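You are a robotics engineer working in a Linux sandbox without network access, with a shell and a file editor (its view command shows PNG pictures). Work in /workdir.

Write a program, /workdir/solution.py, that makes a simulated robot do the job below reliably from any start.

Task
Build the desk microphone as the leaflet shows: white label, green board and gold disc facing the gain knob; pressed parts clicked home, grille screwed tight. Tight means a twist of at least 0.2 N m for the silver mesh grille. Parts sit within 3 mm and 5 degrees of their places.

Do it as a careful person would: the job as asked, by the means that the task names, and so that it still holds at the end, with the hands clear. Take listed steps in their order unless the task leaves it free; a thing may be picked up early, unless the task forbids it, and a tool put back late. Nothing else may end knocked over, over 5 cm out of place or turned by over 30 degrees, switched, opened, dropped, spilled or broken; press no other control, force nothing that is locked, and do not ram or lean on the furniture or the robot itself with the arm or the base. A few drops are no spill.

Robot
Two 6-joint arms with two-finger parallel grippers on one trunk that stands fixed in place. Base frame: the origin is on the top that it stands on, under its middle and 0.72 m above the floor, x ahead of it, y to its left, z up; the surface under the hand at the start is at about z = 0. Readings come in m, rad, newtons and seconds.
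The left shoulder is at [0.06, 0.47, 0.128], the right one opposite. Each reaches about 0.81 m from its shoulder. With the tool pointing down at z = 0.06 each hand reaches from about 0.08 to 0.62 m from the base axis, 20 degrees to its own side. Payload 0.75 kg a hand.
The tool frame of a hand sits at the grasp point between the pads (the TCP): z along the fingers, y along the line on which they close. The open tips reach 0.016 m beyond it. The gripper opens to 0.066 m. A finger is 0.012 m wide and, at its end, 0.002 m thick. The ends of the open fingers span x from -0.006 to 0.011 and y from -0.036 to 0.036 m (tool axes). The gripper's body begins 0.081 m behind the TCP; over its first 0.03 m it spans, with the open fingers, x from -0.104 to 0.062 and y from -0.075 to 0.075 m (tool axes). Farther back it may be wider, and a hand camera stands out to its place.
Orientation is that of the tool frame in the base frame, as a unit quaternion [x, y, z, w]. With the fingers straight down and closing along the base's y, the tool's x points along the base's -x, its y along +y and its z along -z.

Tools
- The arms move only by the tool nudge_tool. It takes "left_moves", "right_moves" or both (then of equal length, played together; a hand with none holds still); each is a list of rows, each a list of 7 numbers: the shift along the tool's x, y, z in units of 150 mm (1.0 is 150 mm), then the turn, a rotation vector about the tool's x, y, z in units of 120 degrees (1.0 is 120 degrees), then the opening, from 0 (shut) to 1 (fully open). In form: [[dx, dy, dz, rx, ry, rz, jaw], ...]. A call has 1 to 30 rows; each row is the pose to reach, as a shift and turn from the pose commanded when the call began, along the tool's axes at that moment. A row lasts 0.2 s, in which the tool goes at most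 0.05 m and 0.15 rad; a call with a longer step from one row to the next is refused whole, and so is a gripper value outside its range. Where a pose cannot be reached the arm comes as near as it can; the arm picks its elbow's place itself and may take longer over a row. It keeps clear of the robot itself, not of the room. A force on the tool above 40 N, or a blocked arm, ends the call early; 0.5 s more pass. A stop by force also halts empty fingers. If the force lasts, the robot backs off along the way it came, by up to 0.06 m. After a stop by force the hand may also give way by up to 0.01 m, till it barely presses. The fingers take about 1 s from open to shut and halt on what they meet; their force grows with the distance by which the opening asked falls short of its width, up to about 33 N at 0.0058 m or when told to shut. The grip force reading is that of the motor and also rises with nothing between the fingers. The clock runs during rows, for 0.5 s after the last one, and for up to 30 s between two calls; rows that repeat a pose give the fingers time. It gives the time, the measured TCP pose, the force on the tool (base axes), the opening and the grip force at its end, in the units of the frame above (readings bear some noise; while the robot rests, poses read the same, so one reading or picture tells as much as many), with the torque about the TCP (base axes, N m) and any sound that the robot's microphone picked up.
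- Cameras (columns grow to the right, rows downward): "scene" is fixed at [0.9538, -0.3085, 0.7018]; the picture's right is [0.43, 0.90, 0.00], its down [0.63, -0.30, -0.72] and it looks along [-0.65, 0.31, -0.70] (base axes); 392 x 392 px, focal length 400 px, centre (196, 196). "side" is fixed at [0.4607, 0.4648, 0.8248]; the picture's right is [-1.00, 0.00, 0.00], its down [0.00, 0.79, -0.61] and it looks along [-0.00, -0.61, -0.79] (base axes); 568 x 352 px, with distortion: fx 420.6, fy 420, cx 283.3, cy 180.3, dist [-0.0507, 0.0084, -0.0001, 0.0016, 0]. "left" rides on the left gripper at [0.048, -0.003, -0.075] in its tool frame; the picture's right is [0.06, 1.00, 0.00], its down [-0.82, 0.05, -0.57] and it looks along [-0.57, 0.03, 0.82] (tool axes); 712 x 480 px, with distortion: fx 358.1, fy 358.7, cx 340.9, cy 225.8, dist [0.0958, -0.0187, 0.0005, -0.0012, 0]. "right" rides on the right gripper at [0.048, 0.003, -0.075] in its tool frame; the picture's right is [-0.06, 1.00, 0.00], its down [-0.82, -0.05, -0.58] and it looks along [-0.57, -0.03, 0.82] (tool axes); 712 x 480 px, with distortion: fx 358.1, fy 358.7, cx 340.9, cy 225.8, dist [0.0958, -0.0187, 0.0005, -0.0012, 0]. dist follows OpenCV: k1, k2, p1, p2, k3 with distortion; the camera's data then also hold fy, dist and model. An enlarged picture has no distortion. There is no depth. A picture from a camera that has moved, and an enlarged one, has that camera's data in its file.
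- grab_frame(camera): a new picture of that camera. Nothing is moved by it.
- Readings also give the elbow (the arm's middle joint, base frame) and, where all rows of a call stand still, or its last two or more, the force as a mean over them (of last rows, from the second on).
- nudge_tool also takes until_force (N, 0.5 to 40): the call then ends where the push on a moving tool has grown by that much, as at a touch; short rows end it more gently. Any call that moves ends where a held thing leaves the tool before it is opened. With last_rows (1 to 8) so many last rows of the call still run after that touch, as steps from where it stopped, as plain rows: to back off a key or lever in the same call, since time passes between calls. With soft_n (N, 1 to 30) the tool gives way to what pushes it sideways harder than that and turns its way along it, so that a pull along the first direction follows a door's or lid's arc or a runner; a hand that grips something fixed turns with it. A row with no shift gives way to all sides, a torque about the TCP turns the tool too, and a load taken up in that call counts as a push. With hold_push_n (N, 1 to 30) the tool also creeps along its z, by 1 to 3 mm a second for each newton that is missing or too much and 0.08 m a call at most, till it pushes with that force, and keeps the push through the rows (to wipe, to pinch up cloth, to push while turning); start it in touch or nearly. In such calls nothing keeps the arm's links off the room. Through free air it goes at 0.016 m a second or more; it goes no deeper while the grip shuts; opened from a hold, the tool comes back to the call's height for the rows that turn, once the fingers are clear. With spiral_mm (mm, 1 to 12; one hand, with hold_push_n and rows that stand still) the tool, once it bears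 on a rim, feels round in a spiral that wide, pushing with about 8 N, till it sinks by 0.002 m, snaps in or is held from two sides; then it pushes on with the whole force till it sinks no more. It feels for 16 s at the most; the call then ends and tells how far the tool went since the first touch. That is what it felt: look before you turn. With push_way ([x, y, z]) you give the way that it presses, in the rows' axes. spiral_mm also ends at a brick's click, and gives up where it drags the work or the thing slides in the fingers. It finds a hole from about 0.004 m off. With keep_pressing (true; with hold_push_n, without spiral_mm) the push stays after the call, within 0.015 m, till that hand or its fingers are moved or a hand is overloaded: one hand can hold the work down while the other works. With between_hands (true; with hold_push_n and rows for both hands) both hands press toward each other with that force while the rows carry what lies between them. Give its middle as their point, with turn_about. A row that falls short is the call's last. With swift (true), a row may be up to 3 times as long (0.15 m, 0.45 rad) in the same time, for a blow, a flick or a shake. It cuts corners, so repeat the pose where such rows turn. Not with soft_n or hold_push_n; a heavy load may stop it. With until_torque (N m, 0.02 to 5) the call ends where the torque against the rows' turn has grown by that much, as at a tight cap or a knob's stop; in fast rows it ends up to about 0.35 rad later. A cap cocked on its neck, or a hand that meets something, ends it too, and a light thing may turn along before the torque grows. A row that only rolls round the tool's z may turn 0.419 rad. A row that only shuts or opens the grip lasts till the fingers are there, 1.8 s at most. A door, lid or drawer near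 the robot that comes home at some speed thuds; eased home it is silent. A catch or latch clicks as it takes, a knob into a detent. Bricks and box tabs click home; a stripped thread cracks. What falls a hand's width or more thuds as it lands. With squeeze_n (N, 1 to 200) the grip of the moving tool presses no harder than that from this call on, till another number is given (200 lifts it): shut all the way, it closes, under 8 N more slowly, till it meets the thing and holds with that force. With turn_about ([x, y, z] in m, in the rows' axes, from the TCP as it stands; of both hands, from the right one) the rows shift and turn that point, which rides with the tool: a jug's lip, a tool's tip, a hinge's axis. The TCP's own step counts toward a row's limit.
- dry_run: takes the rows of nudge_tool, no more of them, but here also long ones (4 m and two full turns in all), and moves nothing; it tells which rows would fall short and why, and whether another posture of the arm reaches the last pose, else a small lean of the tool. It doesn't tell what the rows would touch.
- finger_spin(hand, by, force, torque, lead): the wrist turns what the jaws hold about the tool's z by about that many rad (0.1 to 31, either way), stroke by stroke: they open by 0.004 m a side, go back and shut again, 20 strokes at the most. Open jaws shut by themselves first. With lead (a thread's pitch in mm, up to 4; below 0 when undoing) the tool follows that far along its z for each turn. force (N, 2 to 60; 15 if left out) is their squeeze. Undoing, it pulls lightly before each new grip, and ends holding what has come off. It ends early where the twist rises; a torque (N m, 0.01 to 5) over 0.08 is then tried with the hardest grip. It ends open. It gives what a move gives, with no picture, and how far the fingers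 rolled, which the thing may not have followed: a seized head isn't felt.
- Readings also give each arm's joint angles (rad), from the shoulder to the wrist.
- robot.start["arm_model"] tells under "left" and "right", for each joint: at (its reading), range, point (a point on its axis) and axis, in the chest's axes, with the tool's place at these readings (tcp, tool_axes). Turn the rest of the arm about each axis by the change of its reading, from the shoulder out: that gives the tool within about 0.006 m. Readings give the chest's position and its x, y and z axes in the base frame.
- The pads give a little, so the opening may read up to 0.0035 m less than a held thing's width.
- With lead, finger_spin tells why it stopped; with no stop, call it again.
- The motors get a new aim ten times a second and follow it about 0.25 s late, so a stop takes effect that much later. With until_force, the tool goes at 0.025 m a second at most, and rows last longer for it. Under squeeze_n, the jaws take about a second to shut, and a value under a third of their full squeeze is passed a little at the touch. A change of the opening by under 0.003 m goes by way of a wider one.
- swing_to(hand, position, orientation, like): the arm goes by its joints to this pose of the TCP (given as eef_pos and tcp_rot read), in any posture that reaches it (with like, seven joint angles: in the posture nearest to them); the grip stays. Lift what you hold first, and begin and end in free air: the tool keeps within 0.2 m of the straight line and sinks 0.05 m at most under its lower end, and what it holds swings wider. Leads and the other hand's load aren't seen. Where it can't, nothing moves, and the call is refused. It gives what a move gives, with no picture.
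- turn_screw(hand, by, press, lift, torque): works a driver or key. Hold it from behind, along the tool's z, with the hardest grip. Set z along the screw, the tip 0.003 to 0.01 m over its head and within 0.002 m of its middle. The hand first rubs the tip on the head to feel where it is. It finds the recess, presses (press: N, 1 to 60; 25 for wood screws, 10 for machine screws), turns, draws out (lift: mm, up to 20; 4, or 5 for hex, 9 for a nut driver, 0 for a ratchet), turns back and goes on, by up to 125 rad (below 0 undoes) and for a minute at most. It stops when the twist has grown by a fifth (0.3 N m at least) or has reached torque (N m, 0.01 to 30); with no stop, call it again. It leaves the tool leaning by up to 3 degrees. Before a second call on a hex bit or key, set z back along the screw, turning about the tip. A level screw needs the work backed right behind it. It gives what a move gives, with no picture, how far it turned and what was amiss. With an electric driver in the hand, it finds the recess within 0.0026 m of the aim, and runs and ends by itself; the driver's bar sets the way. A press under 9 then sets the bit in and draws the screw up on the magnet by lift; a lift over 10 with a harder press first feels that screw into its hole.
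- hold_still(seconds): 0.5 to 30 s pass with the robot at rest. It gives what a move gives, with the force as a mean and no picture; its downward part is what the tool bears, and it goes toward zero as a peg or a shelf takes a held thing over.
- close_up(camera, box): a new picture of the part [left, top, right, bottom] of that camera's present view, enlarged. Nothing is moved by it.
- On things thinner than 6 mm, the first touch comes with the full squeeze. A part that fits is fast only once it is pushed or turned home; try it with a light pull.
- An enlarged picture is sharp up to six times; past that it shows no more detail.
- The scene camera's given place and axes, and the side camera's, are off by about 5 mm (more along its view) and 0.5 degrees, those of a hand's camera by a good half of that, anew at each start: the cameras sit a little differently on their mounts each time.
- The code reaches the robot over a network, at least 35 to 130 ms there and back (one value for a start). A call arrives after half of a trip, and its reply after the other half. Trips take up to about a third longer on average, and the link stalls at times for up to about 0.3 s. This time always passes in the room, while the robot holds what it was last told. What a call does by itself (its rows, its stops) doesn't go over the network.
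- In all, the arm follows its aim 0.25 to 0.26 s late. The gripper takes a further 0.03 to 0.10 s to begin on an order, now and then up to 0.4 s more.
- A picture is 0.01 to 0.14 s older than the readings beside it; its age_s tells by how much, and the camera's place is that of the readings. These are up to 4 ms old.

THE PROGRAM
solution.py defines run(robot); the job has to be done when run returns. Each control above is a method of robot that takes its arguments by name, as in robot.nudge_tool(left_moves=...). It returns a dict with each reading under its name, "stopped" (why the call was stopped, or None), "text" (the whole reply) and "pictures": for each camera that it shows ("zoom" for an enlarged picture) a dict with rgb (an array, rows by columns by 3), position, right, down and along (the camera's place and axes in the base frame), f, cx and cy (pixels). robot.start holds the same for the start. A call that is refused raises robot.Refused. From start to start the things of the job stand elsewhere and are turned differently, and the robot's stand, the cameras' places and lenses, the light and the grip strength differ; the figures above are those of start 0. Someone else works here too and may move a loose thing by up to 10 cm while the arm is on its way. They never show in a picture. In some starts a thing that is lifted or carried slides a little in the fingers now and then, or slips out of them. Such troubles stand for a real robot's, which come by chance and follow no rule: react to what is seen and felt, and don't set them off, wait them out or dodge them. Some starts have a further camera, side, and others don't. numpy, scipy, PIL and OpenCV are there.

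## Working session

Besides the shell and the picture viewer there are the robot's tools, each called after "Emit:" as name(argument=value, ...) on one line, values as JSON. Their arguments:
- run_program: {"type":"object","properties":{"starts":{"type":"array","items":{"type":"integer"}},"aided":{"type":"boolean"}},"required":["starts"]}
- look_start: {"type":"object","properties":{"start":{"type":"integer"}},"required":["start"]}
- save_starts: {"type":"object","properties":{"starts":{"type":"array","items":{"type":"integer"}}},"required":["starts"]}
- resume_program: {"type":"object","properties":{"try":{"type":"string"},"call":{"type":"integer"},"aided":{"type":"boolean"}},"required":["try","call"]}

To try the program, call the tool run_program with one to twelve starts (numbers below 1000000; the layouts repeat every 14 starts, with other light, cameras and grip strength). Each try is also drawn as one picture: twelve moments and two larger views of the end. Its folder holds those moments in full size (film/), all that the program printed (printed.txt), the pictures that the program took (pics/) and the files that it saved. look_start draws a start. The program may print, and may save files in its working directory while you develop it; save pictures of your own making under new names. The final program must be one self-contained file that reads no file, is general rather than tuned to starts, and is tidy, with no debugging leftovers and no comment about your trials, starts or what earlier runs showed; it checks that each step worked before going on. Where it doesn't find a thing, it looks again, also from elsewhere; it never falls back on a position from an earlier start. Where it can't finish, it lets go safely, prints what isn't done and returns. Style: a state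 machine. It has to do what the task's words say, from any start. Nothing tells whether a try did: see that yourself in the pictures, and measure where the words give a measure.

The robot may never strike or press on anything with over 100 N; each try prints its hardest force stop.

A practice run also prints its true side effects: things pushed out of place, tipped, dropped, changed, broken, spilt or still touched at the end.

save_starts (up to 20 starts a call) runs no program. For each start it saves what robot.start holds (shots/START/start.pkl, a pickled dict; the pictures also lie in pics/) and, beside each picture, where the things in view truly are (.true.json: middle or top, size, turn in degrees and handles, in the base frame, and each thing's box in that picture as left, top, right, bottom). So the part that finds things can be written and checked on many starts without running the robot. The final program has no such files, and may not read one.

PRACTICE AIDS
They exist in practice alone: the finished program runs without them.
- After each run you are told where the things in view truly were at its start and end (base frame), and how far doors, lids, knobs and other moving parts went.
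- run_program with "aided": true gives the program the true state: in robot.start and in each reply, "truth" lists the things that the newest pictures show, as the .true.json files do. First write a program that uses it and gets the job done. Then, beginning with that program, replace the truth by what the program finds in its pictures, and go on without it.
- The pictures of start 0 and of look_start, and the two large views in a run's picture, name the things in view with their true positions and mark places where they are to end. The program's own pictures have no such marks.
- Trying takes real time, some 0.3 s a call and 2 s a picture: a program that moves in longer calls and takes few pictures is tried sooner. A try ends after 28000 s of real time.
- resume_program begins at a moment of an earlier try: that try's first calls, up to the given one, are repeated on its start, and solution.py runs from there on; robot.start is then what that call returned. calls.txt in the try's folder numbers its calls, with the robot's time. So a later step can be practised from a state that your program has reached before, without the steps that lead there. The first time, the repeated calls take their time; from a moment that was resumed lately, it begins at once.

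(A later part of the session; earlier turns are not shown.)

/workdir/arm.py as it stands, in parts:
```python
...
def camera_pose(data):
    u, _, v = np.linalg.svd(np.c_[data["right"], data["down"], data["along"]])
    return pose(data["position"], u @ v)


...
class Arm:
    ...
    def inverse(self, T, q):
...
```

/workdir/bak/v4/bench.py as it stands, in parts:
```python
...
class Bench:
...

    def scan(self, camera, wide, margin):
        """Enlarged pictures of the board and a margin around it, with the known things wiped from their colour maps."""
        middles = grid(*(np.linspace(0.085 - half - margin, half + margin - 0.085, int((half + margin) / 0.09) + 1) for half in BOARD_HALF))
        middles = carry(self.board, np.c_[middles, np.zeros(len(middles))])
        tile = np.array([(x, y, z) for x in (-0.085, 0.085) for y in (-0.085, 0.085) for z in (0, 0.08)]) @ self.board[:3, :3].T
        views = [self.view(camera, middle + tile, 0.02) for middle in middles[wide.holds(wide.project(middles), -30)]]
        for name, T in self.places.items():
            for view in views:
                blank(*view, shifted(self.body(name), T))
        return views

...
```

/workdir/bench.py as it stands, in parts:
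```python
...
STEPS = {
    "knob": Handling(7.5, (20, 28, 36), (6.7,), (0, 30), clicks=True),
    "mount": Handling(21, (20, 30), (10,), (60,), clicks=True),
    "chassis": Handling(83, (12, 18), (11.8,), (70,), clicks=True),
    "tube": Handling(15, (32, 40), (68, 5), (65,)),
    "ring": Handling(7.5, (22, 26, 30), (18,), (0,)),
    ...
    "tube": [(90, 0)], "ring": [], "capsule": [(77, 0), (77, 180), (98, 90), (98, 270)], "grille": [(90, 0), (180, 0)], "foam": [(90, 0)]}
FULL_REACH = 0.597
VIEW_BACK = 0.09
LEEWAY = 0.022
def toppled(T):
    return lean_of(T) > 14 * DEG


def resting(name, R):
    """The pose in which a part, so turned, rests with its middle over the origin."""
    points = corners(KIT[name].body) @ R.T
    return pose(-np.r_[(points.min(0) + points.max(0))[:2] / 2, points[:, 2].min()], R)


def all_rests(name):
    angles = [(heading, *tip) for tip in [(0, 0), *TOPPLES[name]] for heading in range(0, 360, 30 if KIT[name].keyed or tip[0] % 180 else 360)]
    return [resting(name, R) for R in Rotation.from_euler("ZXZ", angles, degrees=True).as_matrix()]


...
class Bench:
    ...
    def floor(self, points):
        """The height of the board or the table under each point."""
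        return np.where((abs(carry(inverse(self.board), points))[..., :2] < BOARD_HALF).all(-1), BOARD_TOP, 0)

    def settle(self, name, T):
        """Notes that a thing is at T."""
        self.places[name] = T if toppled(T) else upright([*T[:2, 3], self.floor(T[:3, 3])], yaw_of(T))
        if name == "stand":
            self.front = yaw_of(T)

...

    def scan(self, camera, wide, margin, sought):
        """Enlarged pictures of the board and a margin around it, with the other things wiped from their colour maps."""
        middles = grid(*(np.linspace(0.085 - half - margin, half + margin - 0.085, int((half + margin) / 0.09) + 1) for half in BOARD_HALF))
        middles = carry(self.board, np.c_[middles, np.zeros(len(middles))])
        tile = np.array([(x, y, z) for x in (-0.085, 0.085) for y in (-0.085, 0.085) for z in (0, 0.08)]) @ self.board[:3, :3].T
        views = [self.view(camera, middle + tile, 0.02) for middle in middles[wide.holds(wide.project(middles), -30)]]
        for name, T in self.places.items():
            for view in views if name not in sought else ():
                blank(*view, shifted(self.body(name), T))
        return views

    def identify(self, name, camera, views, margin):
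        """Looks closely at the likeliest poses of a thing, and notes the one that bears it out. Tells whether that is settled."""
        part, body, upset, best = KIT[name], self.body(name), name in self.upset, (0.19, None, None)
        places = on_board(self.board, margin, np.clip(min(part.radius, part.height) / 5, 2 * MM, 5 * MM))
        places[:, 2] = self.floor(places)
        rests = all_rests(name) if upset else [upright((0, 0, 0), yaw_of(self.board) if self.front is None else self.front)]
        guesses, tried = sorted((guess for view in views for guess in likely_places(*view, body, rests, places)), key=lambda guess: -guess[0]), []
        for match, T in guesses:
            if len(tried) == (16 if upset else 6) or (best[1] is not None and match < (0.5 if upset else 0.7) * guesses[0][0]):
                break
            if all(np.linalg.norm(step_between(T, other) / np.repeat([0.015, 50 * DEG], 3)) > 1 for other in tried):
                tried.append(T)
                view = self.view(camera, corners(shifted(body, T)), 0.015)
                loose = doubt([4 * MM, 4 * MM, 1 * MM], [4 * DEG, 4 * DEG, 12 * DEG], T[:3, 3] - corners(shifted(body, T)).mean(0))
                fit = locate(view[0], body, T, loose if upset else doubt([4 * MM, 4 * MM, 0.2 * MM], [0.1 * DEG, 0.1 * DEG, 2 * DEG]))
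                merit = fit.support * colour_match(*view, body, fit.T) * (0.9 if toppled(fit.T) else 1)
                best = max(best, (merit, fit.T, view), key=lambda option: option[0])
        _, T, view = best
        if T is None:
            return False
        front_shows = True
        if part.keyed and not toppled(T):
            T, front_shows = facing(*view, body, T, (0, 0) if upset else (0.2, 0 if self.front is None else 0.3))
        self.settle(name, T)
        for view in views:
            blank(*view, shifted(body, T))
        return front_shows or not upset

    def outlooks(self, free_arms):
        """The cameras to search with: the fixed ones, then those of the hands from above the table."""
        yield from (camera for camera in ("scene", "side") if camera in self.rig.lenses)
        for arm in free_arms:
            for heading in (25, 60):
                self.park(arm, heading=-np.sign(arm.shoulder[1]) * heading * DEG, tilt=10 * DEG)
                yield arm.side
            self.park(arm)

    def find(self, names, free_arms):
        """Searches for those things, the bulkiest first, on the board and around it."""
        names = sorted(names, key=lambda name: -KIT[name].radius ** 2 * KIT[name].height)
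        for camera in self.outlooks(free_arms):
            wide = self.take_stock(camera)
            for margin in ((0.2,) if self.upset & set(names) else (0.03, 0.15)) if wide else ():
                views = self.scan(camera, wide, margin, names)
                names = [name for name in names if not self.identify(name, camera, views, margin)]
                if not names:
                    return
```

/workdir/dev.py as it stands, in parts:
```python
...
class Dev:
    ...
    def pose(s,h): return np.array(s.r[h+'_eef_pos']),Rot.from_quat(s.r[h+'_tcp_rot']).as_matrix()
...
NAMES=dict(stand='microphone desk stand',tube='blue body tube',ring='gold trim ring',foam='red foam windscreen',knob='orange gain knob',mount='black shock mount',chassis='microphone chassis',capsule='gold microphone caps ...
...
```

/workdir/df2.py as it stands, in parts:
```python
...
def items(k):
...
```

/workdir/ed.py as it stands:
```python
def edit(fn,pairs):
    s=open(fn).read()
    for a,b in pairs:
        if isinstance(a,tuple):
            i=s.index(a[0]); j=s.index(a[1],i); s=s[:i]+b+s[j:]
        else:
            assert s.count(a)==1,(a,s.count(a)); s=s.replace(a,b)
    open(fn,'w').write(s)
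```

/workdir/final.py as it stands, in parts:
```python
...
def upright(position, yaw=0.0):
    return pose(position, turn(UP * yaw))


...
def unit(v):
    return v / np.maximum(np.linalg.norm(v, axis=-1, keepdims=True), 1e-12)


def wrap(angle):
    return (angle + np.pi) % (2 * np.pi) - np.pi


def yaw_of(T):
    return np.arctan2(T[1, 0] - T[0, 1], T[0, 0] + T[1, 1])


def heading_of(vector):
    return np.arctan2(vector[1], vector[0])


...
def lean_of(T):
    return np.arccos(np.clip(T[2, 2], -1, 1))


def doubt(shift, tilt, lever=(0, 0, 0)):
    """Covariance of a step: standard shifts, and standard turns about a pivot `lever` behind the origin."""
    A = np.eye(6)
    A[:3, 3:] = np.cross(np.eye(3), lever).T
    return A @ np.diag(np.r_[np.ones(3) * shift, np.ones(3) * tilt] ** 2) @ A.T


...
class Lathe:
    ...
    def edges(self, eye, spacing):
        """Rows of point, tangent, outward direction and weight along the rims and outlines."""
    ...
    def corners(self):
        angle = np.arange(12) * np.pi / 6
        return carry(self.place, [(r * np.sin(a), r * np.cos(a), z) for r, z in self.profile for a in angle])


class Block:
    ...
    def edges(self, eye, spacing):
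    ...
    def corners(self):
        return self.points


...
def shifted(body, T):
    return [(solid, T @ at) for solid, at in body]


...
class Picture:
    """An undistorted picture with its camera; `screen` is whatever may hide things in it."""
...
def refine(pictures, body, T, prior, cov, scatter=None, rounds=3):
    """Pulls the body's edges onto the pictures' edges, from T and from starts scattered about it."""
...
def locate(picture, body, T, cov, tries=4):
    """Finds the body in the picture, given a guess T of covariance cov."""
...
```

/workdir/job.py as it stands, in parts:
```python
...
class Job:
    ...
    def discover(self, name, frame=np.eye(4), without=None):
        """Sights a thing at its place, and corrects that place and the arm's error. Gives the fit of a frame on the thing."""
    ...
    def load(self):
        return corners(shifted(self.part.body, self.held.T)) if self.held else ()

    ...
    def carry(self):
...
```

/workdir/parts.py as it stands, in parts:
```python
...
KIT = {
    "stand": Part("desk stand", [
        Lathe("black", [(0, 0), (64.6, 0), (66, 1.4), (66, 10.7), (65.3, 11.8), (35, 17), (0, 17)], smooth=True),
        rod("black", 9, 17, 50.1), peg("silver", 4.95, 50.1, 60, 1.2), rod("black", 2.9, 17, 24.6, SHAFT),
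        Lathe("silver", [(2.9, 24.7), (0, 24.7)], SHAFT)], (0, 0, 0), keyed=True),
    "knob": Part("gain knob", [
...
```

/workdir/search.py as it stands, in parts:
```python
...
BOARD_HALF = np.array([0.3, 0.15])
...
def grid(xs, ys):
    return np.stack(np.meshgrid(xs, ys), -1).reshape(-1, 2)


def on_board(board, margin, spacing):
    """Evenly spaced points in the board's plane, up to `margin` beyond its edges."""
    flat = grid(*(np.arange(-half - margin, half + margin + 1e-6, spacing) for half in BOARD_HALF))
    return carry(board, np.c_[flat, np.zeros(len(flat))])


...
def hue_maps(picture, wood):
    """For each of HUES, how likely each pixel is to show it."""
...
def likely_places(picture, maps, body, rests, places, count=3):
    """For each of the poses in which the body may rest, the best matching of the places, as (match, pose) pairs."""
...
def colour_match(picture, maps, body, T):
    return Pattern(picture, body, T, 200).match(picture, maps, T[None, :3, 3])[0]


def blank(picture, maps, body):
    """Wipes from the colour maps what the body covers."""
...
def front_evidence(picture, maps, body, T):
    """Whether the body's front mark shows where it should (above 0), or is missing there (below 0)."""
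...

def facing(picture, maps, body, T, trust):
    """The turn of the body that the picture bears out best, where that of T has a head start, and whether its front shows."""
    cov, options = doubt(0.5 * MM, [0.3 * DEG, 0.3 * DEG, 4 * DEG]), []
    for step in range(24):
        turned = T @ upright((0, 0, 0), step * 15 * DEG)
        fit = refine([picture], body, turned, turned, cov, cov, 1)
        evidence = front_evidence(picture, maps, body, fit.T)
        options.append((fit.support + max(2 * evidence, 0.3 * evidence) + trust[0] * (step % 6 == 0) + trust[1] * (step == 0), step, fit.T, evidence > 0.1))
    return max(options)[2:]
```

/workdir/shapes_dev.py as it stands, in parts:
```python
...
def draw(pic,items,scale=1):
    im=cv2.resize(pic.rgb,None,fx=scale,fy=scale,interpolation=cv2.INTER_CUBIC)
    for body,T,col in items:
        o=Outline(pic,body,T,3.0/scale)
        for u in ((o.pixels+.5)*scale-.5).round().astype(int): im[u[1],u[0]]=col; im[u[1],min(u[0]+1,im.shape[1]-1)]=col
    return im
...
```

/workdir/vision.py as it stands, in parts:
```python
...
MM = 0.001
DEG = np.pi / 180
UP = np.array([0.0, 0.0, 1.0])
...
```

Emit:
resume_program(try="037_start15", call=172, aided=true)

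```text
start 15: the program ran to its end; ended at 277 s after 65 calls; force stops 0; side effects: none; picture: runs/040_start15/film.png
truly, at the start (base frame, m): microphone desk stand middle [0.366, 0.064, 0.037], turned 46.0 degrees; blue body tube middle [0.26, -0.16, 0.032], turned 46.0 degrees; gold trim ring middle [0.521, 0.108, 0.012], turned 46.0 degrees; red foam windscreen middle [0.588, 0.176, 0.036], turned 46.0 degrees; orange gain knob middle [0.333, -0.085, 0.014], turned 46.0 degrees; black shock mount middle [0.254, -0.022, 0.023], turned 46.0 degrees; microphone chassis middle [0.188, -0.09, 0.056], turned 46.0 degrees; gold microphone capsule middle [0.45, 0.178, 0.027], turned 46.0 degrees; silver mesh grille middle [0.516, 0.246, 0.036], turned 46.0 degrees; leaflet middle [0.181, 0.3, 0.133], turned 46.0 degrees; microphone kit board middle [0.395, 0.036, 0.004], turned 46.0 degrees
truly, at the end (base frame, m): microphone desk stand middle [0.366, 0.064, 0.037], turned 46.0 degrees; blue body tube middle [0.352, -0.134, 0.031], turned 81.0 degrees; gold trim ring middle [0.475, 0.097, 0.012], turned 163.0 degrees; red foam windscreen middle [0.569, 0.008, 0.036], turned 60.0 degrees; orange gain knob middle [0.292, -0.11, 0.014], turned 70.0 degrees; black shock mount middle [0.08, 0.011, 0.016], turned -74.0 degrees; microphone chassis middle [0.188, -0.09, 0.056], turned 46.0 degrees; gold microphone capsule middle [0.432, 0.16, 0.02], turned 45.0 degrees; silver mesh grille middle [0.523, 0.244, 0.031], turned 133.0 degrees; leaflet middle [0.182, 0.3, 0.133], turned 46.0 degrees; folded purple t-shirt middle [0.573, 0.532, 0.031], turned 46.0 degrees; folded purple t-shirt middle [0.574, 0.523, 0.01], turned 44.0 degrees
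```

Emit:
resume_program(try="037_start5", call=166, aided=true)

```text
start 5: the program ran to its end; ended at 283 s after 64 calls; force stops 0; side effects: none; picture: runs/041_start5/film.png
truly, at the start (base frame, m): microphone desk stand middle [0.352, -0.055, 0.037], turned 134.0 degrees; blue body tube middle [0.573, -0.167, 0.032], turned 134.0 degrees; gold trim ring middle [0.312, 0.101, 0.012], turned 134.0 degrees; red foam windscreen middle [0.245, 0.169, 0.036], turned 134.0 degrees; orange gain knob middle [0.5, -0.092, 0.014], turned 134.0 degrees; black shock mount middle [0.436, -0.169, 0.023], turned 134.0 degrees; microphone chassis middle [0.502, -0.237, 0.056], turned 134.0 degrees; gold microphone capsule middle [0.24, 0.031, 0.027], turned 134.0 degrees; silver mesh grille middle [0.174, 0.099, 0.036], turned 134.0 degrees; leaflet middle [0.199, -0.311, 0.133], turned 147.0 degrees; microphone kit board middle [0.381, -0.027, 0.004], turned 134.0 degrees; orange t-shirt middle [0.573, -0.514, 0.028], its own corners (two of the hem, then the upper outer ends) [[0.684, -0.469, 0.002], [0.53, -0.476, 0.001], [0.558, -0.475, 0.017], [0.657, -0.544, 0.001]], the middle of its top edge [0.509, -0.546, 0.006], 21% lying open
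truly, at the end (base frame, m): microphone desk stand middle [0.352, -0.055, 0.037], turned 134.0 degrees; blue body tube middle [0.466, -0.211, 0.031], turned 121.0 degrees; gold trim ring middle [0.314, 0.099, 0.012], turned 136.0 degrees; red foam windscreen middle [0.242, 0.084, 0.036], turned 104.0 degrees; orange gain knob middle [0.454, -0.058, 0.014], turned 128.0 degrees; black shock mount middle [0.416, -0.173, 0.023], turned 133.0 degrees; microphone chassis middle [0.234, -0.182, 0.022], turned -123.0 degrees; gold microphone capsule middle [0.258, 0.013, 0.02], turned 134.0 degrees; silver mesh grille middle [0.071, 0.327, 0.024], turned 115.0 degrees; leaflet middle [0.204, -0.305, 0.133], turned 148.0 degrees; orange t-shirt middle [0.573, -0.514, 0.028], its own corners (two of the hem, then the upper outer ends) [[0.684, -0.469, 0.002], [0.53, -0.476, 0.001], [0.558, -0.475, 0.017], [0.657, -0.544, 0.001]], the middle of its top edge [0.509, -0.546, 0.006], 21% lying open
```

```bash
cd /workdir && cat > e1.py <<'EOF'
from ed import edit
edit('search.py',[
(('def facing(','    return max(options)[2:]'),'''def facings(picture, maps, body, T):
    """The body's poses when turned from T in steps of 15 degrees, and how well the picture bears out each."""
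    cov, poses, scores = doubt(0.5 * MM, [0.3 * DEG, 0.3 * DEG, 4 * DEG]), [], []
    for step in range(24):
        turned = T @ upright((0, 0, 0), step * 15 * DEG)
        fit = refine([picture], body, turned, turned, cov, cov, 1)
        evidence = front_evidence(picture, maps, body, fit.T)
        poses.append(fit.T)
        scores.append(fit.support + max(2 * evidence, 0.3 * evidence))
'''),
('    return max(options)[2:]','    return poses, np.array(scores)'),
('''    """Evenly spaced points in the board's plane, up to `margin` beyond its edges."""
    flat = grid(*(np.arange(-half - margin, half + margin + 1e-6, spacing) for half in BOARD_HALF))''',
'''    """Evenly spaced points in the board's plane, up to `margin` beyond its edges."""
    flat = grid(*(np.arange(-half, half + 1e-6, spacing) for half in BOARD_HALF + margin))'''),
])
edit('bench.py',[
('''        middles = grid(*(np.linspace(0.085 - half - margin, half + margin - 0.085, int((half + margin) / 0.09) + 1) for half in BOARD_HALF))''',
'''        middles = grid(*(np.linspace(0.085 - half, half - 0.085, int(half / 0.09) + 1) for half in BOARD_HALF + margin))'''),
('''with the other things wiped from''','''with the arms and the other things wiped from'''),
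('''        for name, T in self.places.items():
            for view in views if name not in sought else ():
                blank(*view, shifted(self.body(name), T))
        return views
''','''        known = [piece for name, T in self.places.items() for piece in shifted(self.body(name), T)]
        for picture, maps in views:
            blank(picture, maps, known + picture.screen)
        return views
'''),
('def scan(self, camera, wide, margin, sought):','def scan(self, camera, wide, margin):'),
(('    def identify(','    def outlooks'),'''    def fit_fallen(self, view, name, near):
        """Fits for the likeliest ways in which a fallen part could lie near that point."""
        body, places = KIT[name].body, grid(*[np.linspace(-0.021, 0.021, 15)] * 2) + near[:2]
        places = np.c_[places, np.zeros(len(places))]
        places[:, 2] = self.floor(places)
        guesses = sorted(likely_places(*view, body, all_rests(name), places, 1), key=lambda guess: -guess[0])[:8]
        return [locate(view[0], body, T, doubt([3 * MM, 3 * MM, 1.5 * MM], [5 * DEG, 5 * DEG, 12 * DEG], T[:3, 3] - middle_of(name, T))) for _, T in guesses]

    def identify(self, name, camera, views, margin):
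        """Looks closely at the likeliest places of a thing, and notes the one that bears it out."""
        part, body, upset, best = KIT[name], self.body(name), name in self.upset, (0.19, None, None)
        places = on_board(self.board, margin, np.clip(min(part.radius, part.height) / 5, 2 * MM, 5 * MM) * (1.5 if upset else 1))
        places[:, 2] = self.floor(places)
        rests = all_rests(name)[::2] if upset else [upright((0, 0, 0), yaw_of(self.board) if self.front is None else self.front)]
        guesses, tried = sorted((guess for view in views for guess in likely_places(*view, body, rests, places)), key=lambda guess: -guess[0]), []
        for match, T in guesses:
            if len(tried) == 6 or (best[1] is not None and match < 0.7 * guesses[0][0]):
                break
            if all(np.linalg.norm(middle_of(name, T) - other) > (0.03 if upset else 0.015) for other in tried):
                tried.append(middle_of(name, T))
                view = self.view(camera, corners(shifted(body, T)), 0.03 if upset else 0.015)
                tight = doubt([4 * MM, 4 * MM, 0.2 * MM], [0.1 * DEG, 0.1 * DEG, 2 * DEG])
                for fit in self.fit_fallen(view, name, tried[-1]) if upset else [locate(view[0], body, T, tight)]:
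                    merit = fit.support * colour_match(*view, body, fit.T) * (0.9 if toppled(fit.T) else 1)
                    best = max(best, (merit, fit.T, view), key=lambda option: option[0])
        _, T, view = best
        if T is not None:
            if part.keyed and not upset:
                poses, scores = facings(*view, body, T)
                scores[::6] += 0.2
                scores[0] += 0.3 * (self.front is not None)
                T = poses[scores.argmax()]
            self.settle(name, T)
            for view in views:
                blank(*view, shifted(body, T))

'''),
('''            for margin in ((0.2,) if self.upset & set(names) else (0.03, 0.15)) if wide else ():
                views = self.scan(camera, wide, margin, names)
                names = [name for name in names if not self.identify(name, camera, views, margin)]
                if not names:
                    return
''','''            for margin in MARGINS[bool(self.upset & set(names)):] if wide else ():
                views = self.scan(camera, wide, margin)
                for name in names:
                    if name not in self.places:
                        self.identify(name, camera, views, margin)
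                if all(name in self.places for name in names):
                    return
'''),
('FULL_REACH = 0.597\n','MARGINS = [(0.03, 0.03), (0.16, 0.1)]  # how far beyond the board things are sought, at first and then\nFULL_REACH = 0.597\n'),
('def resting(name, R):','''def middle_of(name, T):
    return carry(T, UP * KIT[name].height / 2)


def resting(name, R):'''),
])
EOF
python3 e1.py; cat > t33.py <<'EOF'
"""offline: identify fallen parts from saved scans"""
import pickle,sys,time,bench as B
from job import *
from dev import NAMES
from shapes_dev import draw
np.set_printoptions(linewidth=200,suppress=True,precision=3)
def pic(d): return Picture(cv2.imdecode(d['png'],1),d['camera'],d['f'],d['centre'],d['screen'])
def setup(run):
    job,_,G=pickle.load(open('runs/%s/st/end.pkl'%run,'rb')); V=pickle.load(open('runs/%s/views.pkl'%run,'rb')); b=job.bench
    b.places={'stand':b.places['stand']}; b.upset=set(STEPS)
    def look(camera,points=None,margin=.01):
        ds=[d for d in V if d['name']==camera]; eye=ds[0]['camera'][:3,3]; lens=job.rig.lenses[camera]; H,W=lens['rgb'].shape[:2]
        c=np.mean(points,0); z=unit(c-eye); x=unit(np.cross(ds[0]['camera'][:3,1],z)); C=pose(eye,np.c_[x,np.cross(z,x),z])
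        l=carry(inverse(C),points); half=abs(l[:,:2]/l[:,2:]).max(0)+margin/l[:,2].mean(); f=min(6*lens['f'],(np.array([W,H])/2/half).min())
        K=np.array([[f,0,W/2],[0,f,H/2],[0,0,1]]); out=np.full((H,W,3),128,np.uint8)
        for d in sorted(ds,key=lambda d:d['f']):
            if (d['camera'][:3,2]@z)<.95: continue
            Kd=np.array([[d['f'],0,d['centre'][0]],[0,d['f'],d['centre'][1]],[0,0,1]]); M=K@C[:3,:3].T@d['camera'][:3,:3]@np.linalg.inv(Kd)
            if 'im' not in d: d['im']=cv2.imdecode(d['png'],1)
            w=cv2.warpPerspective(d['im'],M,(W,H),flags=cv2.INTER_LINEAR); m=cv2.warpPerspective(np.full(d['im'].shape[:2],255,np.uint8),M,(W,H))==255; out[m]=w[m]
        return Picture(out,C,f,(W/2,H/2),ds[0]['screen'])
    job.rig.look=look
    return job,G['truth'],V
if __name__=='__main__':
  for run in sys.argv[1].split(','):
    job,truth,V=setup(run); b=job.bench
    for camera in ('scene','side'):
        if camera not in job.rig.lenses: continue
        lens=job.rig.lenses[camera]; wide=Picture(np.zeros(lens['rgb'].shape[:2]+(3,),np.uint8),camera_pose(lens),lens['f'],(lens['cx'],lens['cy']))
        for n in sys.argv[2].split(',') if len(sys.argv)>2 else STEPS:
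            b.places={'stand':b.places['stand']}; views=b.scan(camera,wide,MARGINS[1]); t0=time.time(); seen=[]
            cm=B.colour_match
            def spy(p,m,body,T): r=cm(p,m,body,T); seen.append((sys._getframe(1).f_locals['fit'].support,r,T,p)); return r
            B.colour_match=spy; b.identify(n,camera,views,MARGINS[1]); B.colour_match=cm
            t=truth[NAMES[n]]; T=b.places.get(n); seen.sort(key=lambda s:-s[0]*s[1])
            near=[s for s in seen if np.linalg.norm(middle_of(n,s[2])-t['centre'])<.03]; far=[s for s in seen if np.linalg.norm(middle_of(n,s[2])-t['centre'])>=.03]
            f=lambda s:'s%.2f c%.2f l%.0f h%.0f'%(s[0],s[1],lean_of(s[2])/DEG,heading_of(s[2][:3,2])/DEG)
            print(run[-7:],camera,n,'true l%d'%t['tilt'],'NONE' if T is None else ((middle_of(n,T)-t['centre'])/MM).round(),'%.0fs'%(time.time()-t0),'|',' ; '.join(f(s) for s in near[:3]),'| far',f(far[0]) if far else '',flush=True)
            if seen: s=(near or seen)[0]; cv2.imwrite('pics/f_%s_%s_%s.jpg'%(run[9:],camera,n),draw(s[3],[(KIT[n].body,s[2],(0,255,0))])[:,:,::-1])
EOF
rm -f pics/f_*; (python3 t33.py 038_start0,039_start13 > o1.txt 2>&1 &  python3 t33.py 040_start15,041_start5 > o2.txt 2>&1; wait); cat o1.txt o2.txt
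```

```text
Still running in the background as job /tmp/bash_jobs.1000/af083ed87768 (pid 8732).
```

```bash
cd /workdir; cat /tmp/bash_jobs.1000/af083ed87768/rc; cat o1.txt o2.txt
```

```text
0
_start0 scene knob true l0 [7. 9. 0.] 2s | s0.60 c0.75 l1 h-19 ; s0.55 c0.54 l179 h43 ; s0.51 c0.56 l97 h154 | far 
_start0 scene mount true l6 [ 1. 10.  3.] 28s | s0.46 c0.52 l173 h138 ; s0.46 c0.50 l173 h138 ; s0.46 c0.50 l173 h138 | far s0.16 c0.54 l89 h127
_start0 scene chassis true l0 [6. 9. 0.] 44s | s0.48 c0.57 l1 h-131 ; s0.48 c0.57 l0 h-129 ; s0.50 c0.51 l1 h-130 | far s0.17 c0.33 l100 h179
_start0 scene tube true l90 [ 5. 10. -3.] 5s | s0.59 c0.92 l90 h-42 ; s0.59 c0.93 l90 h-42 ; s0.59 c0.92 l90 h138 | far s0.16 c0.49 l83 h121
_start0 scene ring true l0 [ 7. 10.  0.] 1s | s0.70 c0.55 l1 h-146 | far 
_start0 scene capsule true l77 [10.  9.  2.] 35s | s0.63 c0.63 l79 h-166 ; s0.37 c0.54 l78 h-167 ; s0.25 c0.54 l77 h-154 | far s0.28 c0.38 l99 h-54
_start0 scene grille true l90 NONE 15s |  | far s0.25 c0.57 l169 h12
_start0 scene foam true l90 [ 5. 10. -3.] 2s | s0.77 c0.86 l90 h116 ; s0.76 c0.85 l90 h116 ; s0.53 c0.82 l83 h-61 | far 
_start0 side knob true l0 [-2.  2. -0.] 9s | s0.46 c0.79 l2 h63 ; s0.46 c0.54 l170 h-85 ; s0.36 c0.47 l89 h-93 | far s0.30 c0.38 l87 h-161
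_start0 side mount true l6 [-4.  0. -1.] 33s | s0.68 c0.60 l6 h-39 ; s0.61 c0.55 l6 h-39 ; s0.63 c0.52 l6 h-39 | far s0.00 c0.13 l180 h-61
_start0 side chassis true l0 [-2.  1. -0.] 55s | s0.49 c0.49 l0 h41 ; s0.48 c0.47 l0 h48 ; s0.52 c0.41 l0 h52 | far s0.19 c0.41 l98 h-59
_start0 side tube true l90 [-2. -0. -2.] 3s | s0.62 c0.95 l90 h-42 ; s0.62 c0.93 l90 h-42 ; s0.62 c0.92 l90 h138 | far 
_start0 side ring true l0 [-3.  0.  0.] 1s | s0.50 c0.82 l1 h148 | far 
_start0 side capsule true l77 [-2.  2.  2.] 31s | s0.58 c0.81 l79 h-163 ; s0.58 c0.81 l79 h-163 ; s0.40 c0.41 l1 h157 | far s0.29 c0.35 l4 h-160
_start0 side grille true l90 NONE 12s | s0.00 c0.12 l90 h30 ; s0.00 c0.12 l90 h90 ; s0.00 c0.12 l90 h60 | far s0.27 c0.40 l90 h-94
_start0 side foam true l90 [-2. -1. -3.] 1s | s0.70 c0.99 l90 h116 ; s0.69 c0.98 l90 h116 ; s0.35 c0.96 l90 h-64 | far 
start13 scene knob true l0 NONE 3s | s0.28 c0.15 l178 h-160 ; s0.28 c0.13 l96 h83 ; s0.34 c0.08 l97 h75 | far s0.31 c0.21 l87 h-51
start13 scene mount true l33 [-1.  1. -2.] 18s | s0.55 c0.70 l33 h30 ; s0.33 c0.77 l108 h67 ; s0.16 c0.66 l101 h75 | far s0.22 c0.46 l82 h-143
start13 scene chassis true l99 NONE 27s | s0.30 c0.36 l94 h129 ; s0.26 c0.34 l95 h126 ; s0.27 c0.33 l95 h125 | far s0.11 c0.47 l109 h-163
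start13 scene tube true l66 [ 1.  4. -8.] 3s | s0.36 c0.96 l69 h-118 ; s0.36 c0.94 l69 h-118 ; s0.36 c0.94 l111 h62 | far 
start13 scene ring true l0 [-2.  2.  0.] 1s | s0.51 c0.79 l2 h30 | far 
start13 scene capsule true l98 NONE 28s | s0.31 c0.66 l101 h-155 ; s0.30 c0.67 l101 h-155 ; s0.28 c0.65 l97 h-150 | far s0.28 c0.44 l8 h-148
start13 scene grille true l90 [-2. -0. -0.] 13s | s0.41 c0.64 l90 h-15 ; s0.32 c0.73 l95 h-11 ; s0.31 c0.52 l91 h165 | far s0.17 c0.41 l100 h36
start13 scene foam true l89 [-1.  4. -6.] 2s | s0.73 c0.98 l88 h146 ; s0.32 c0.90 l101 h-122 ; s0.29 c0.94 l94 h-32 | far 
start13 side knob true l0 [-0.  3.  2.] 12s | s0.38 c0.56 l92 h-172 ; s0.37 c0.56 l179 h-3 ; s0.24 c0.57 l93 h116 | far s0.27 c0.34 l86 h110
start13 side mount true l33 [-2.  2. -0.] 30s | s0.62 c0.56 l33 h29 ; s0.25 c0.41 l40 h-20 ; s0.21 c0.49 l168 h162 | far s0.39 c0.57 l90 h-61
start13 side chassis true l99 NONE 58s | s0.14 c0.42 l92 h143 ; s0.14 c0.40 l93 h143 ; s0.12 c0.48 l96 h167 | far s0.15 c0.58 l83 h-154
start13 side tube true l66 [-7.  2. -5.] 4s | s0.68 c0.79 l114 h-137 ; s0.40 c0.78 l111 h-134 ; s0.37 c0.71 l69 h46 | far 
start13 side ring true l0 [-3.  2.  0.] 1s | s0.56 c0.79 l1 h-87 | far 
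start13 side capsule true l98 NONE 45s | s0.40 c0.46 l7 h-134 ; s0.40 c0.46 l7 h-134 ; s0.29 c0.54 l103 h-146 | far s0.31 c0.50 l73 h-38
start13 side grille true l90 NONE 9s | s0.00 c0.19 l180 h-89 ; s0.00 c0.19 l90 h120 ; s0.00 c0.19 l90 h180 | far s0.16 c0.51 l87 h-39
start13 side foam true l89 [-3.  2. -2.] 1s | s0.80 c0.95 l89 h145 ; s0.80 c0.93 l89 h145 ; s0.52 c0.91 l77 h-30 | far 
start15 scene knob true l0 [-12.  -4.   0.] 2s | s0.56 c0.81 l3 h-5 ; s0.61 c0.37 l171 h180 ; s0.32 c0.39 l92 h-146 | far 
start15 scene mount true l0 [-14.  -6.  -0.] 9s | s0.54 c0.59 l1 h6 ; s0.52 c0.56 l1 h8 ; s0.51 c0.56 l1 h3 | far 
start15 scene chassis true l0 [-13.  -5.  -0.] 32s | s0.51 c0.62 l1 h-3 ; s0.52 c0.60 l1 h-3 ; s0.52 c0.60 l1 h-3 | far s0.22 c0.38 l103 h172
start15 scene tube true l90 [-11.  -3.  -1.] 1s | s0.65 c0.96 l91 h-9 ; s0.65 c0.96 l89 h171 ; s0.65 c0.95 l91 h-9 | far 
start15 scene ring true l180 [-13.  -2.   0.] 0s | s0.57 c0.83 l3 h-35 | far 
start15 scene capsule true l77 [-13.  -3.   2.] 14s | s0.57 c0.82 l83 h-135 ; s0.46 c0.81 l92 h-137 ; s0.47 c0.62 l92 h-137 | far s0.25 c0.35 l7 h120
start15 scene grille true l90 [-355. -340.    4.] 13s |  | far s0.36 c0.64 l7 h168
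start15 scene foam true l89 [-12.  -1.  -1.] 2s | s0.79 c0.97 l88 h158 ; s0.49 c0.93 l92 h67 ; s0.50 c0.91 l92 h67 | far 
start15 side knob true l0 [2. 2. 0.] 10s | s0.51 c0.74 l2 h-165 ; s0.48 c0.59 l174 h12 ; s0.37 c0.59 l85 h-168 | far s0.32 c0.35 l91 h-85
start15 side mount true l0 [ 351. -291.    6.] 29s | s0.40 c0.62 l179 h-179 ; s0.38 c0.60 l179 h180 ; s0.38 c0.60 l179 h-177 | far s0.45 c0.56 l38 h-135
start15 side chassis true l0 [-1.  1.  0.] 56s | s0.50 c0.52 l0 h-108 ; s0.49 c0.50 l0 h-120 ; s0.46 c0.50 l0 h-121 | far s0.25 c0.40 l90 h121
start15 side tube true l90 [ 1.  2. -1.] 2s | s0.66 c0.92 l90 h171 ; s0.66 c0.92 l90 h-9 ; s0.66 c0.92 l90 h-9 | far 
start15 side ring true l180 [1. 2. 0.] 1s | s0.67 c0.75 l0 h-39 | far 
start15 side capsule true l77 [3. 2. 2.] 51s | s0.59 c0.79 l78 h-135 ; s0.59 c0.77 l79 h-136 ; s0.61 c0.48 l78 h-136 | far s0.30 c0.42 l75 h5
start15 side grille true l90 NONE 21s | s0.00 c0.07 l90 h-0 ; s0.00 c0.06 l90 h-30 ; s0.00 c0.06 l90 h30 | far s0.18 c0.51 l92 h98
start15 side foam true l89 [ 0.  1. -2.] 2s | s0.79 c0.87 l89 h157 ; s0.79 c0.87 l89 h157 ; s0.54 c0.87 l83 h-19 | far 
_start5 scene knob true l0 [-10.  -8.   0.] 1s | s0.63 c0.81 l4 h39 ; s0.60 c0.40 l175 h-150 ; s0.22 c0.30 l93 h65 | far 
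_start5 scene mount true l0 [-10.  -9.  -0.] 14s | s0.55 c0.57 l1 h40 ; s0.55 c0.56 l1 h43 ; s0.54 c0.53 l1 h42 | far s0.29 c0.62 l93 h-46
_start5 scene chassis true l92 NONE 25s | s0.39 c0.36 l92 h137 ; s0.37 c0.35 l92 h137 ; s0.10 c0.37 l98 h45 | far s0.13 c0.35 l95 h139
_start5 scene tube true l90 [-9. -8.  0.] 1s | s0.65 c0.96 l91 h31 ; s0.65 c0.96 l89 h-149 ; s0.65 c0.96 l89 h-149 | far 
_start5 scene ring true l0 [-10.  -7.   0.] 1s | s0.63 c0.85 l2 h24 | far 
_start5 scene capsule true l77 [-11.  -7.   2.] 24s | s0.52 c0.73 l87 h-47 ; s0.50 c0.75 l91 h-46 ; s0.51 c0.53 l88 h-47 | far s0.29 c0.37 l5 h-170
_start5 scene grille true l90 NONE 11s |  | far s0.31 c0.28 l91 h45
_start5 scene foam true l90 [-10.  -8.   1.] 1s | s0.80 c0.95 l90 h-166 ; s0.80 c0.95 l90 h-166 ; s0.45 c0.94 l91 h14 | far 
_start5 side knob true l0 [-1.  2.  0.] 2s | s0.64 c0.81 l2 h-20 ; s0.65 c0.60 l172 h-13 ; s0.59 c0.61 l87 h167 | far 
_start5 side mount true l0 [-1.  2. -0.] 32s | s0.67 c0.67 l0 h-159 ; s0.63 c0.67 l0 h-161 ; s0.62 c0.68 l0 h-176 | far s0.49 c0.55 l90 h52
_start5 side chassis true l92 NONE 63s | s0.40 c0.39 l91 h137 ; s0.20 c0.59 l92 h153 ; s0.26 c0.43 l89 h138 | far s0.18 c0.57 l88 h-151
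_start5 side tube true l90 [-1.  2. -0.] 5s | s0.70 c0.93 l90 h-149 ; s0.70 c0.93 l90 h31 ; s0.70 c0.93 l90 h-149 | far s0.17 c0.50 l88 h122
_start5 side ring true l0 [1. 3. 0.] 1s | s0.71 c0.60 l0 h-171 | far 
_start5 side capsule true l77 NONE 52s |  | far s0.24 c0.56 l10 h-172
_start5 side grille true l90 NONE 19s |  | far s0.15 c0.47 l90 h43
_start5 side foam true l90 [-1.  3. -0.] 4s | s0.79 c0.79 l90 h-166 ; s0.79 c0.78 l90 h-166 ; s0.79 c0.79 l90 h-166 | far 
```

```bash
cd /workdir && cat > t34.py <<'EOF'
import pickle,glob,sys
from job import *
np.set_printoptions(linewidth=200,suppress=True,precision=2)
def wood(p):
    rgb=p.smooth[::6,::6].reshape(-1,3)+8; w=np.log(rgb[:,0]/rgb[:,2]); k=(w>.25)&(w<.9)&(rgb[:,1]>75); return np.median(rgb[k],0)
sig={n:(len(KIT[n].body),KIT[n].body[-1][0].colour) for n in ('mount','chassis','capsule')}
for f in sorted(glob.glob('runs/03[47]_*/o/*discover.pkl')):
    d=pickle.load(open(f,'rb')); n=[k for k,v in sig.items() if v==(len(d['body']),d['body'][-1][0].colour)]
    if not n or len(sys.argv)>1 and n[0]!=sys.argv[1]: continue
    n=n[0]; p=Picture(cv2.imdecode(d['png'],1),d['camera'],d['f'],d['centre'],d['screen']); m=hue_maps(p,wood(p)); T=d['fit']
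    poses,s=facings(p,m,KIT[n].body,T); az=wrap(heading_of(p.eye-T[:3,3])-heading_of(-T[:3,1]))/DEG
    print(f[5:16],n,'view %4.0f'%az,'quadrants',s[::6],'other %.2f'%np.delete(s,[0,1,23,6,12,18]).max(),'ev',np.array([front_evidence(p,m,KIT[n].body,X) for X in poses[::6]]))
EOF
python3 t34.py | sort -k2,2 -k4,4n
```

```text
034_start21 capsule view -180 quadrants [0.75 0.19 0.55 0.19] other 0.26 ev [ 0.    0.   -0.14  0.  ]
034_start23 capsule view -179 quadrants [0.76 0.15 0.6  0.15] other 0.30 ev [ 0.    0.   -0.14  0.  ]
034_start15 capsule view -178 quadrants [0.77 0.16 0.61 0.17] other 0.30 ev [ 0.   -0.02 -0.14  0.  ]
034_start17 capsule view -178 quadrants [0.69 0.15 0.5  0.15] other 0.23 ev [ 0.    0.   -0.14  0.  ]
034_start24 capsule view -178 quadrants [0.77 0.15 0.6  0.15] other 0.31 ev [ 0.    0.   -0.14  0.  ]
034_start5/ capsule view  178 quadrants [0.74 0.14 0.58 0.14] other 0.29 ev [ 0.    0.   -0.14  0.  ]
034_start12 capsule view  179 quadrants [0.73 0.16 0.54 0.16] other 0.26 ev [ 0.    0.   -0.14  0.  ]
034_start20 capsule view  180 quadrants [0.75 0.14 0.6  0.14] other 0.30 ev [ 0.    0.   -0.13  0.  ]
034_start12 chassis view -179 quadrants [0.65 0.57 0.58 0.57] other 0.55 ev [ 0.    0.   -0.08  0.  ]
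034_start21 chassis view -179 quadrants [0.67 0.56 0.6  0.56] other 0.57 ev [ 0.    0.   -0.08  0.  ]
034_start23 chassis view  -85 quadrants [0.53 0.51 0.57 0.43] other 0.45 ev [ 0.    0.    0.   -0.09]
034_start24 chassis view  -82 quadrants [0.53 0.5  0.56 0.43] other 0.50 ev [ 0.    0.    0.   -0.03]
034_start20 chassis view  -72 quadrants [0.65 0.5  0.55 0.49] other 0.49 ev [0.06 0.   0.   0.02]
034_start15 chassis view  144 quadrants [0.59 0.5  0.58 0.54] other 0.51 ev [ 0.   -0.02 -0.04  0.  ]
034_start15 chassis view  144 quadrants [0.6  0.5  0.58 0.54] other 0.52 ev [ 0.   -0.02 -0.03  0.  ]
034_start17 chassis view  178 quadrants [0.63 0.51 0.56 0.51] other 0.53 ev [ 0.   0.  -0.1 -0. ]
034_start5/ chassis view  179 quadrants [0.62 0.51 0.55 0.51] other 0.53 ev [ 0.   0.  -0.1  0. ]
034_start20 mount view  -33 quadrants [0.82 0.65 0.65 0.62] other 0.67 ev [ 0.08  0.    0.   -0.01]
034_start20 mount view  142 quadrants [0.67 0.63 0.62 0.67] other 0.65 ev [ 0.   -0.02 -0.02  0.  ]
034_start24 mount view  143 quadrants [0.71 0.67 0.65 0.71] other 0.68 ev [ 0.   -0.02 -0.02  0.  ]
034_start23 mount view  144 quadrants [0.7  0.66 0.64 0.7 ] other 0.66 ev [ 0.   -0.01 -0.02  0.  ]
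034_start20 mount view  147 quadrants [0.01 0.01 0.   0.01] other 0.01 ev [ 0.   -0.02 -0.02  0.  ]
034_start12 mount view  149 quadrants [0.72 0.68 0.65 0.72] other 0.68 ev [ 0.   -0.01 -0.03  0.  ]
034_start17 mount view  149 quadrants [0.66 0.62 0.59 0.66] other 0.62 ev [ 0.   -0.02 -0.03  0.  ]
034_start5/ mount view  151 quadrants [0.66 0.62 0.59 0.66] other 0.62 ev [ 0.   -0.01 -0.03  0.  ]
034_start21 mount view  159 quadrants [0.7  0.67 0.63 0.7 ] other 0.65 ev [ 0.   -0.   -0.03  0.  ]
034_start20 mount view  161 quadrants [0.69 0.64 0.59 0.69] other 0.65 ev [ 0.   -0.01 -0.04  0.  ]
034_start15 mount view  164 quadrants [0.71 0.69 0.64 0.71] other 0.66 ev [ 0.   -0.   -0.04  0.  ]
```

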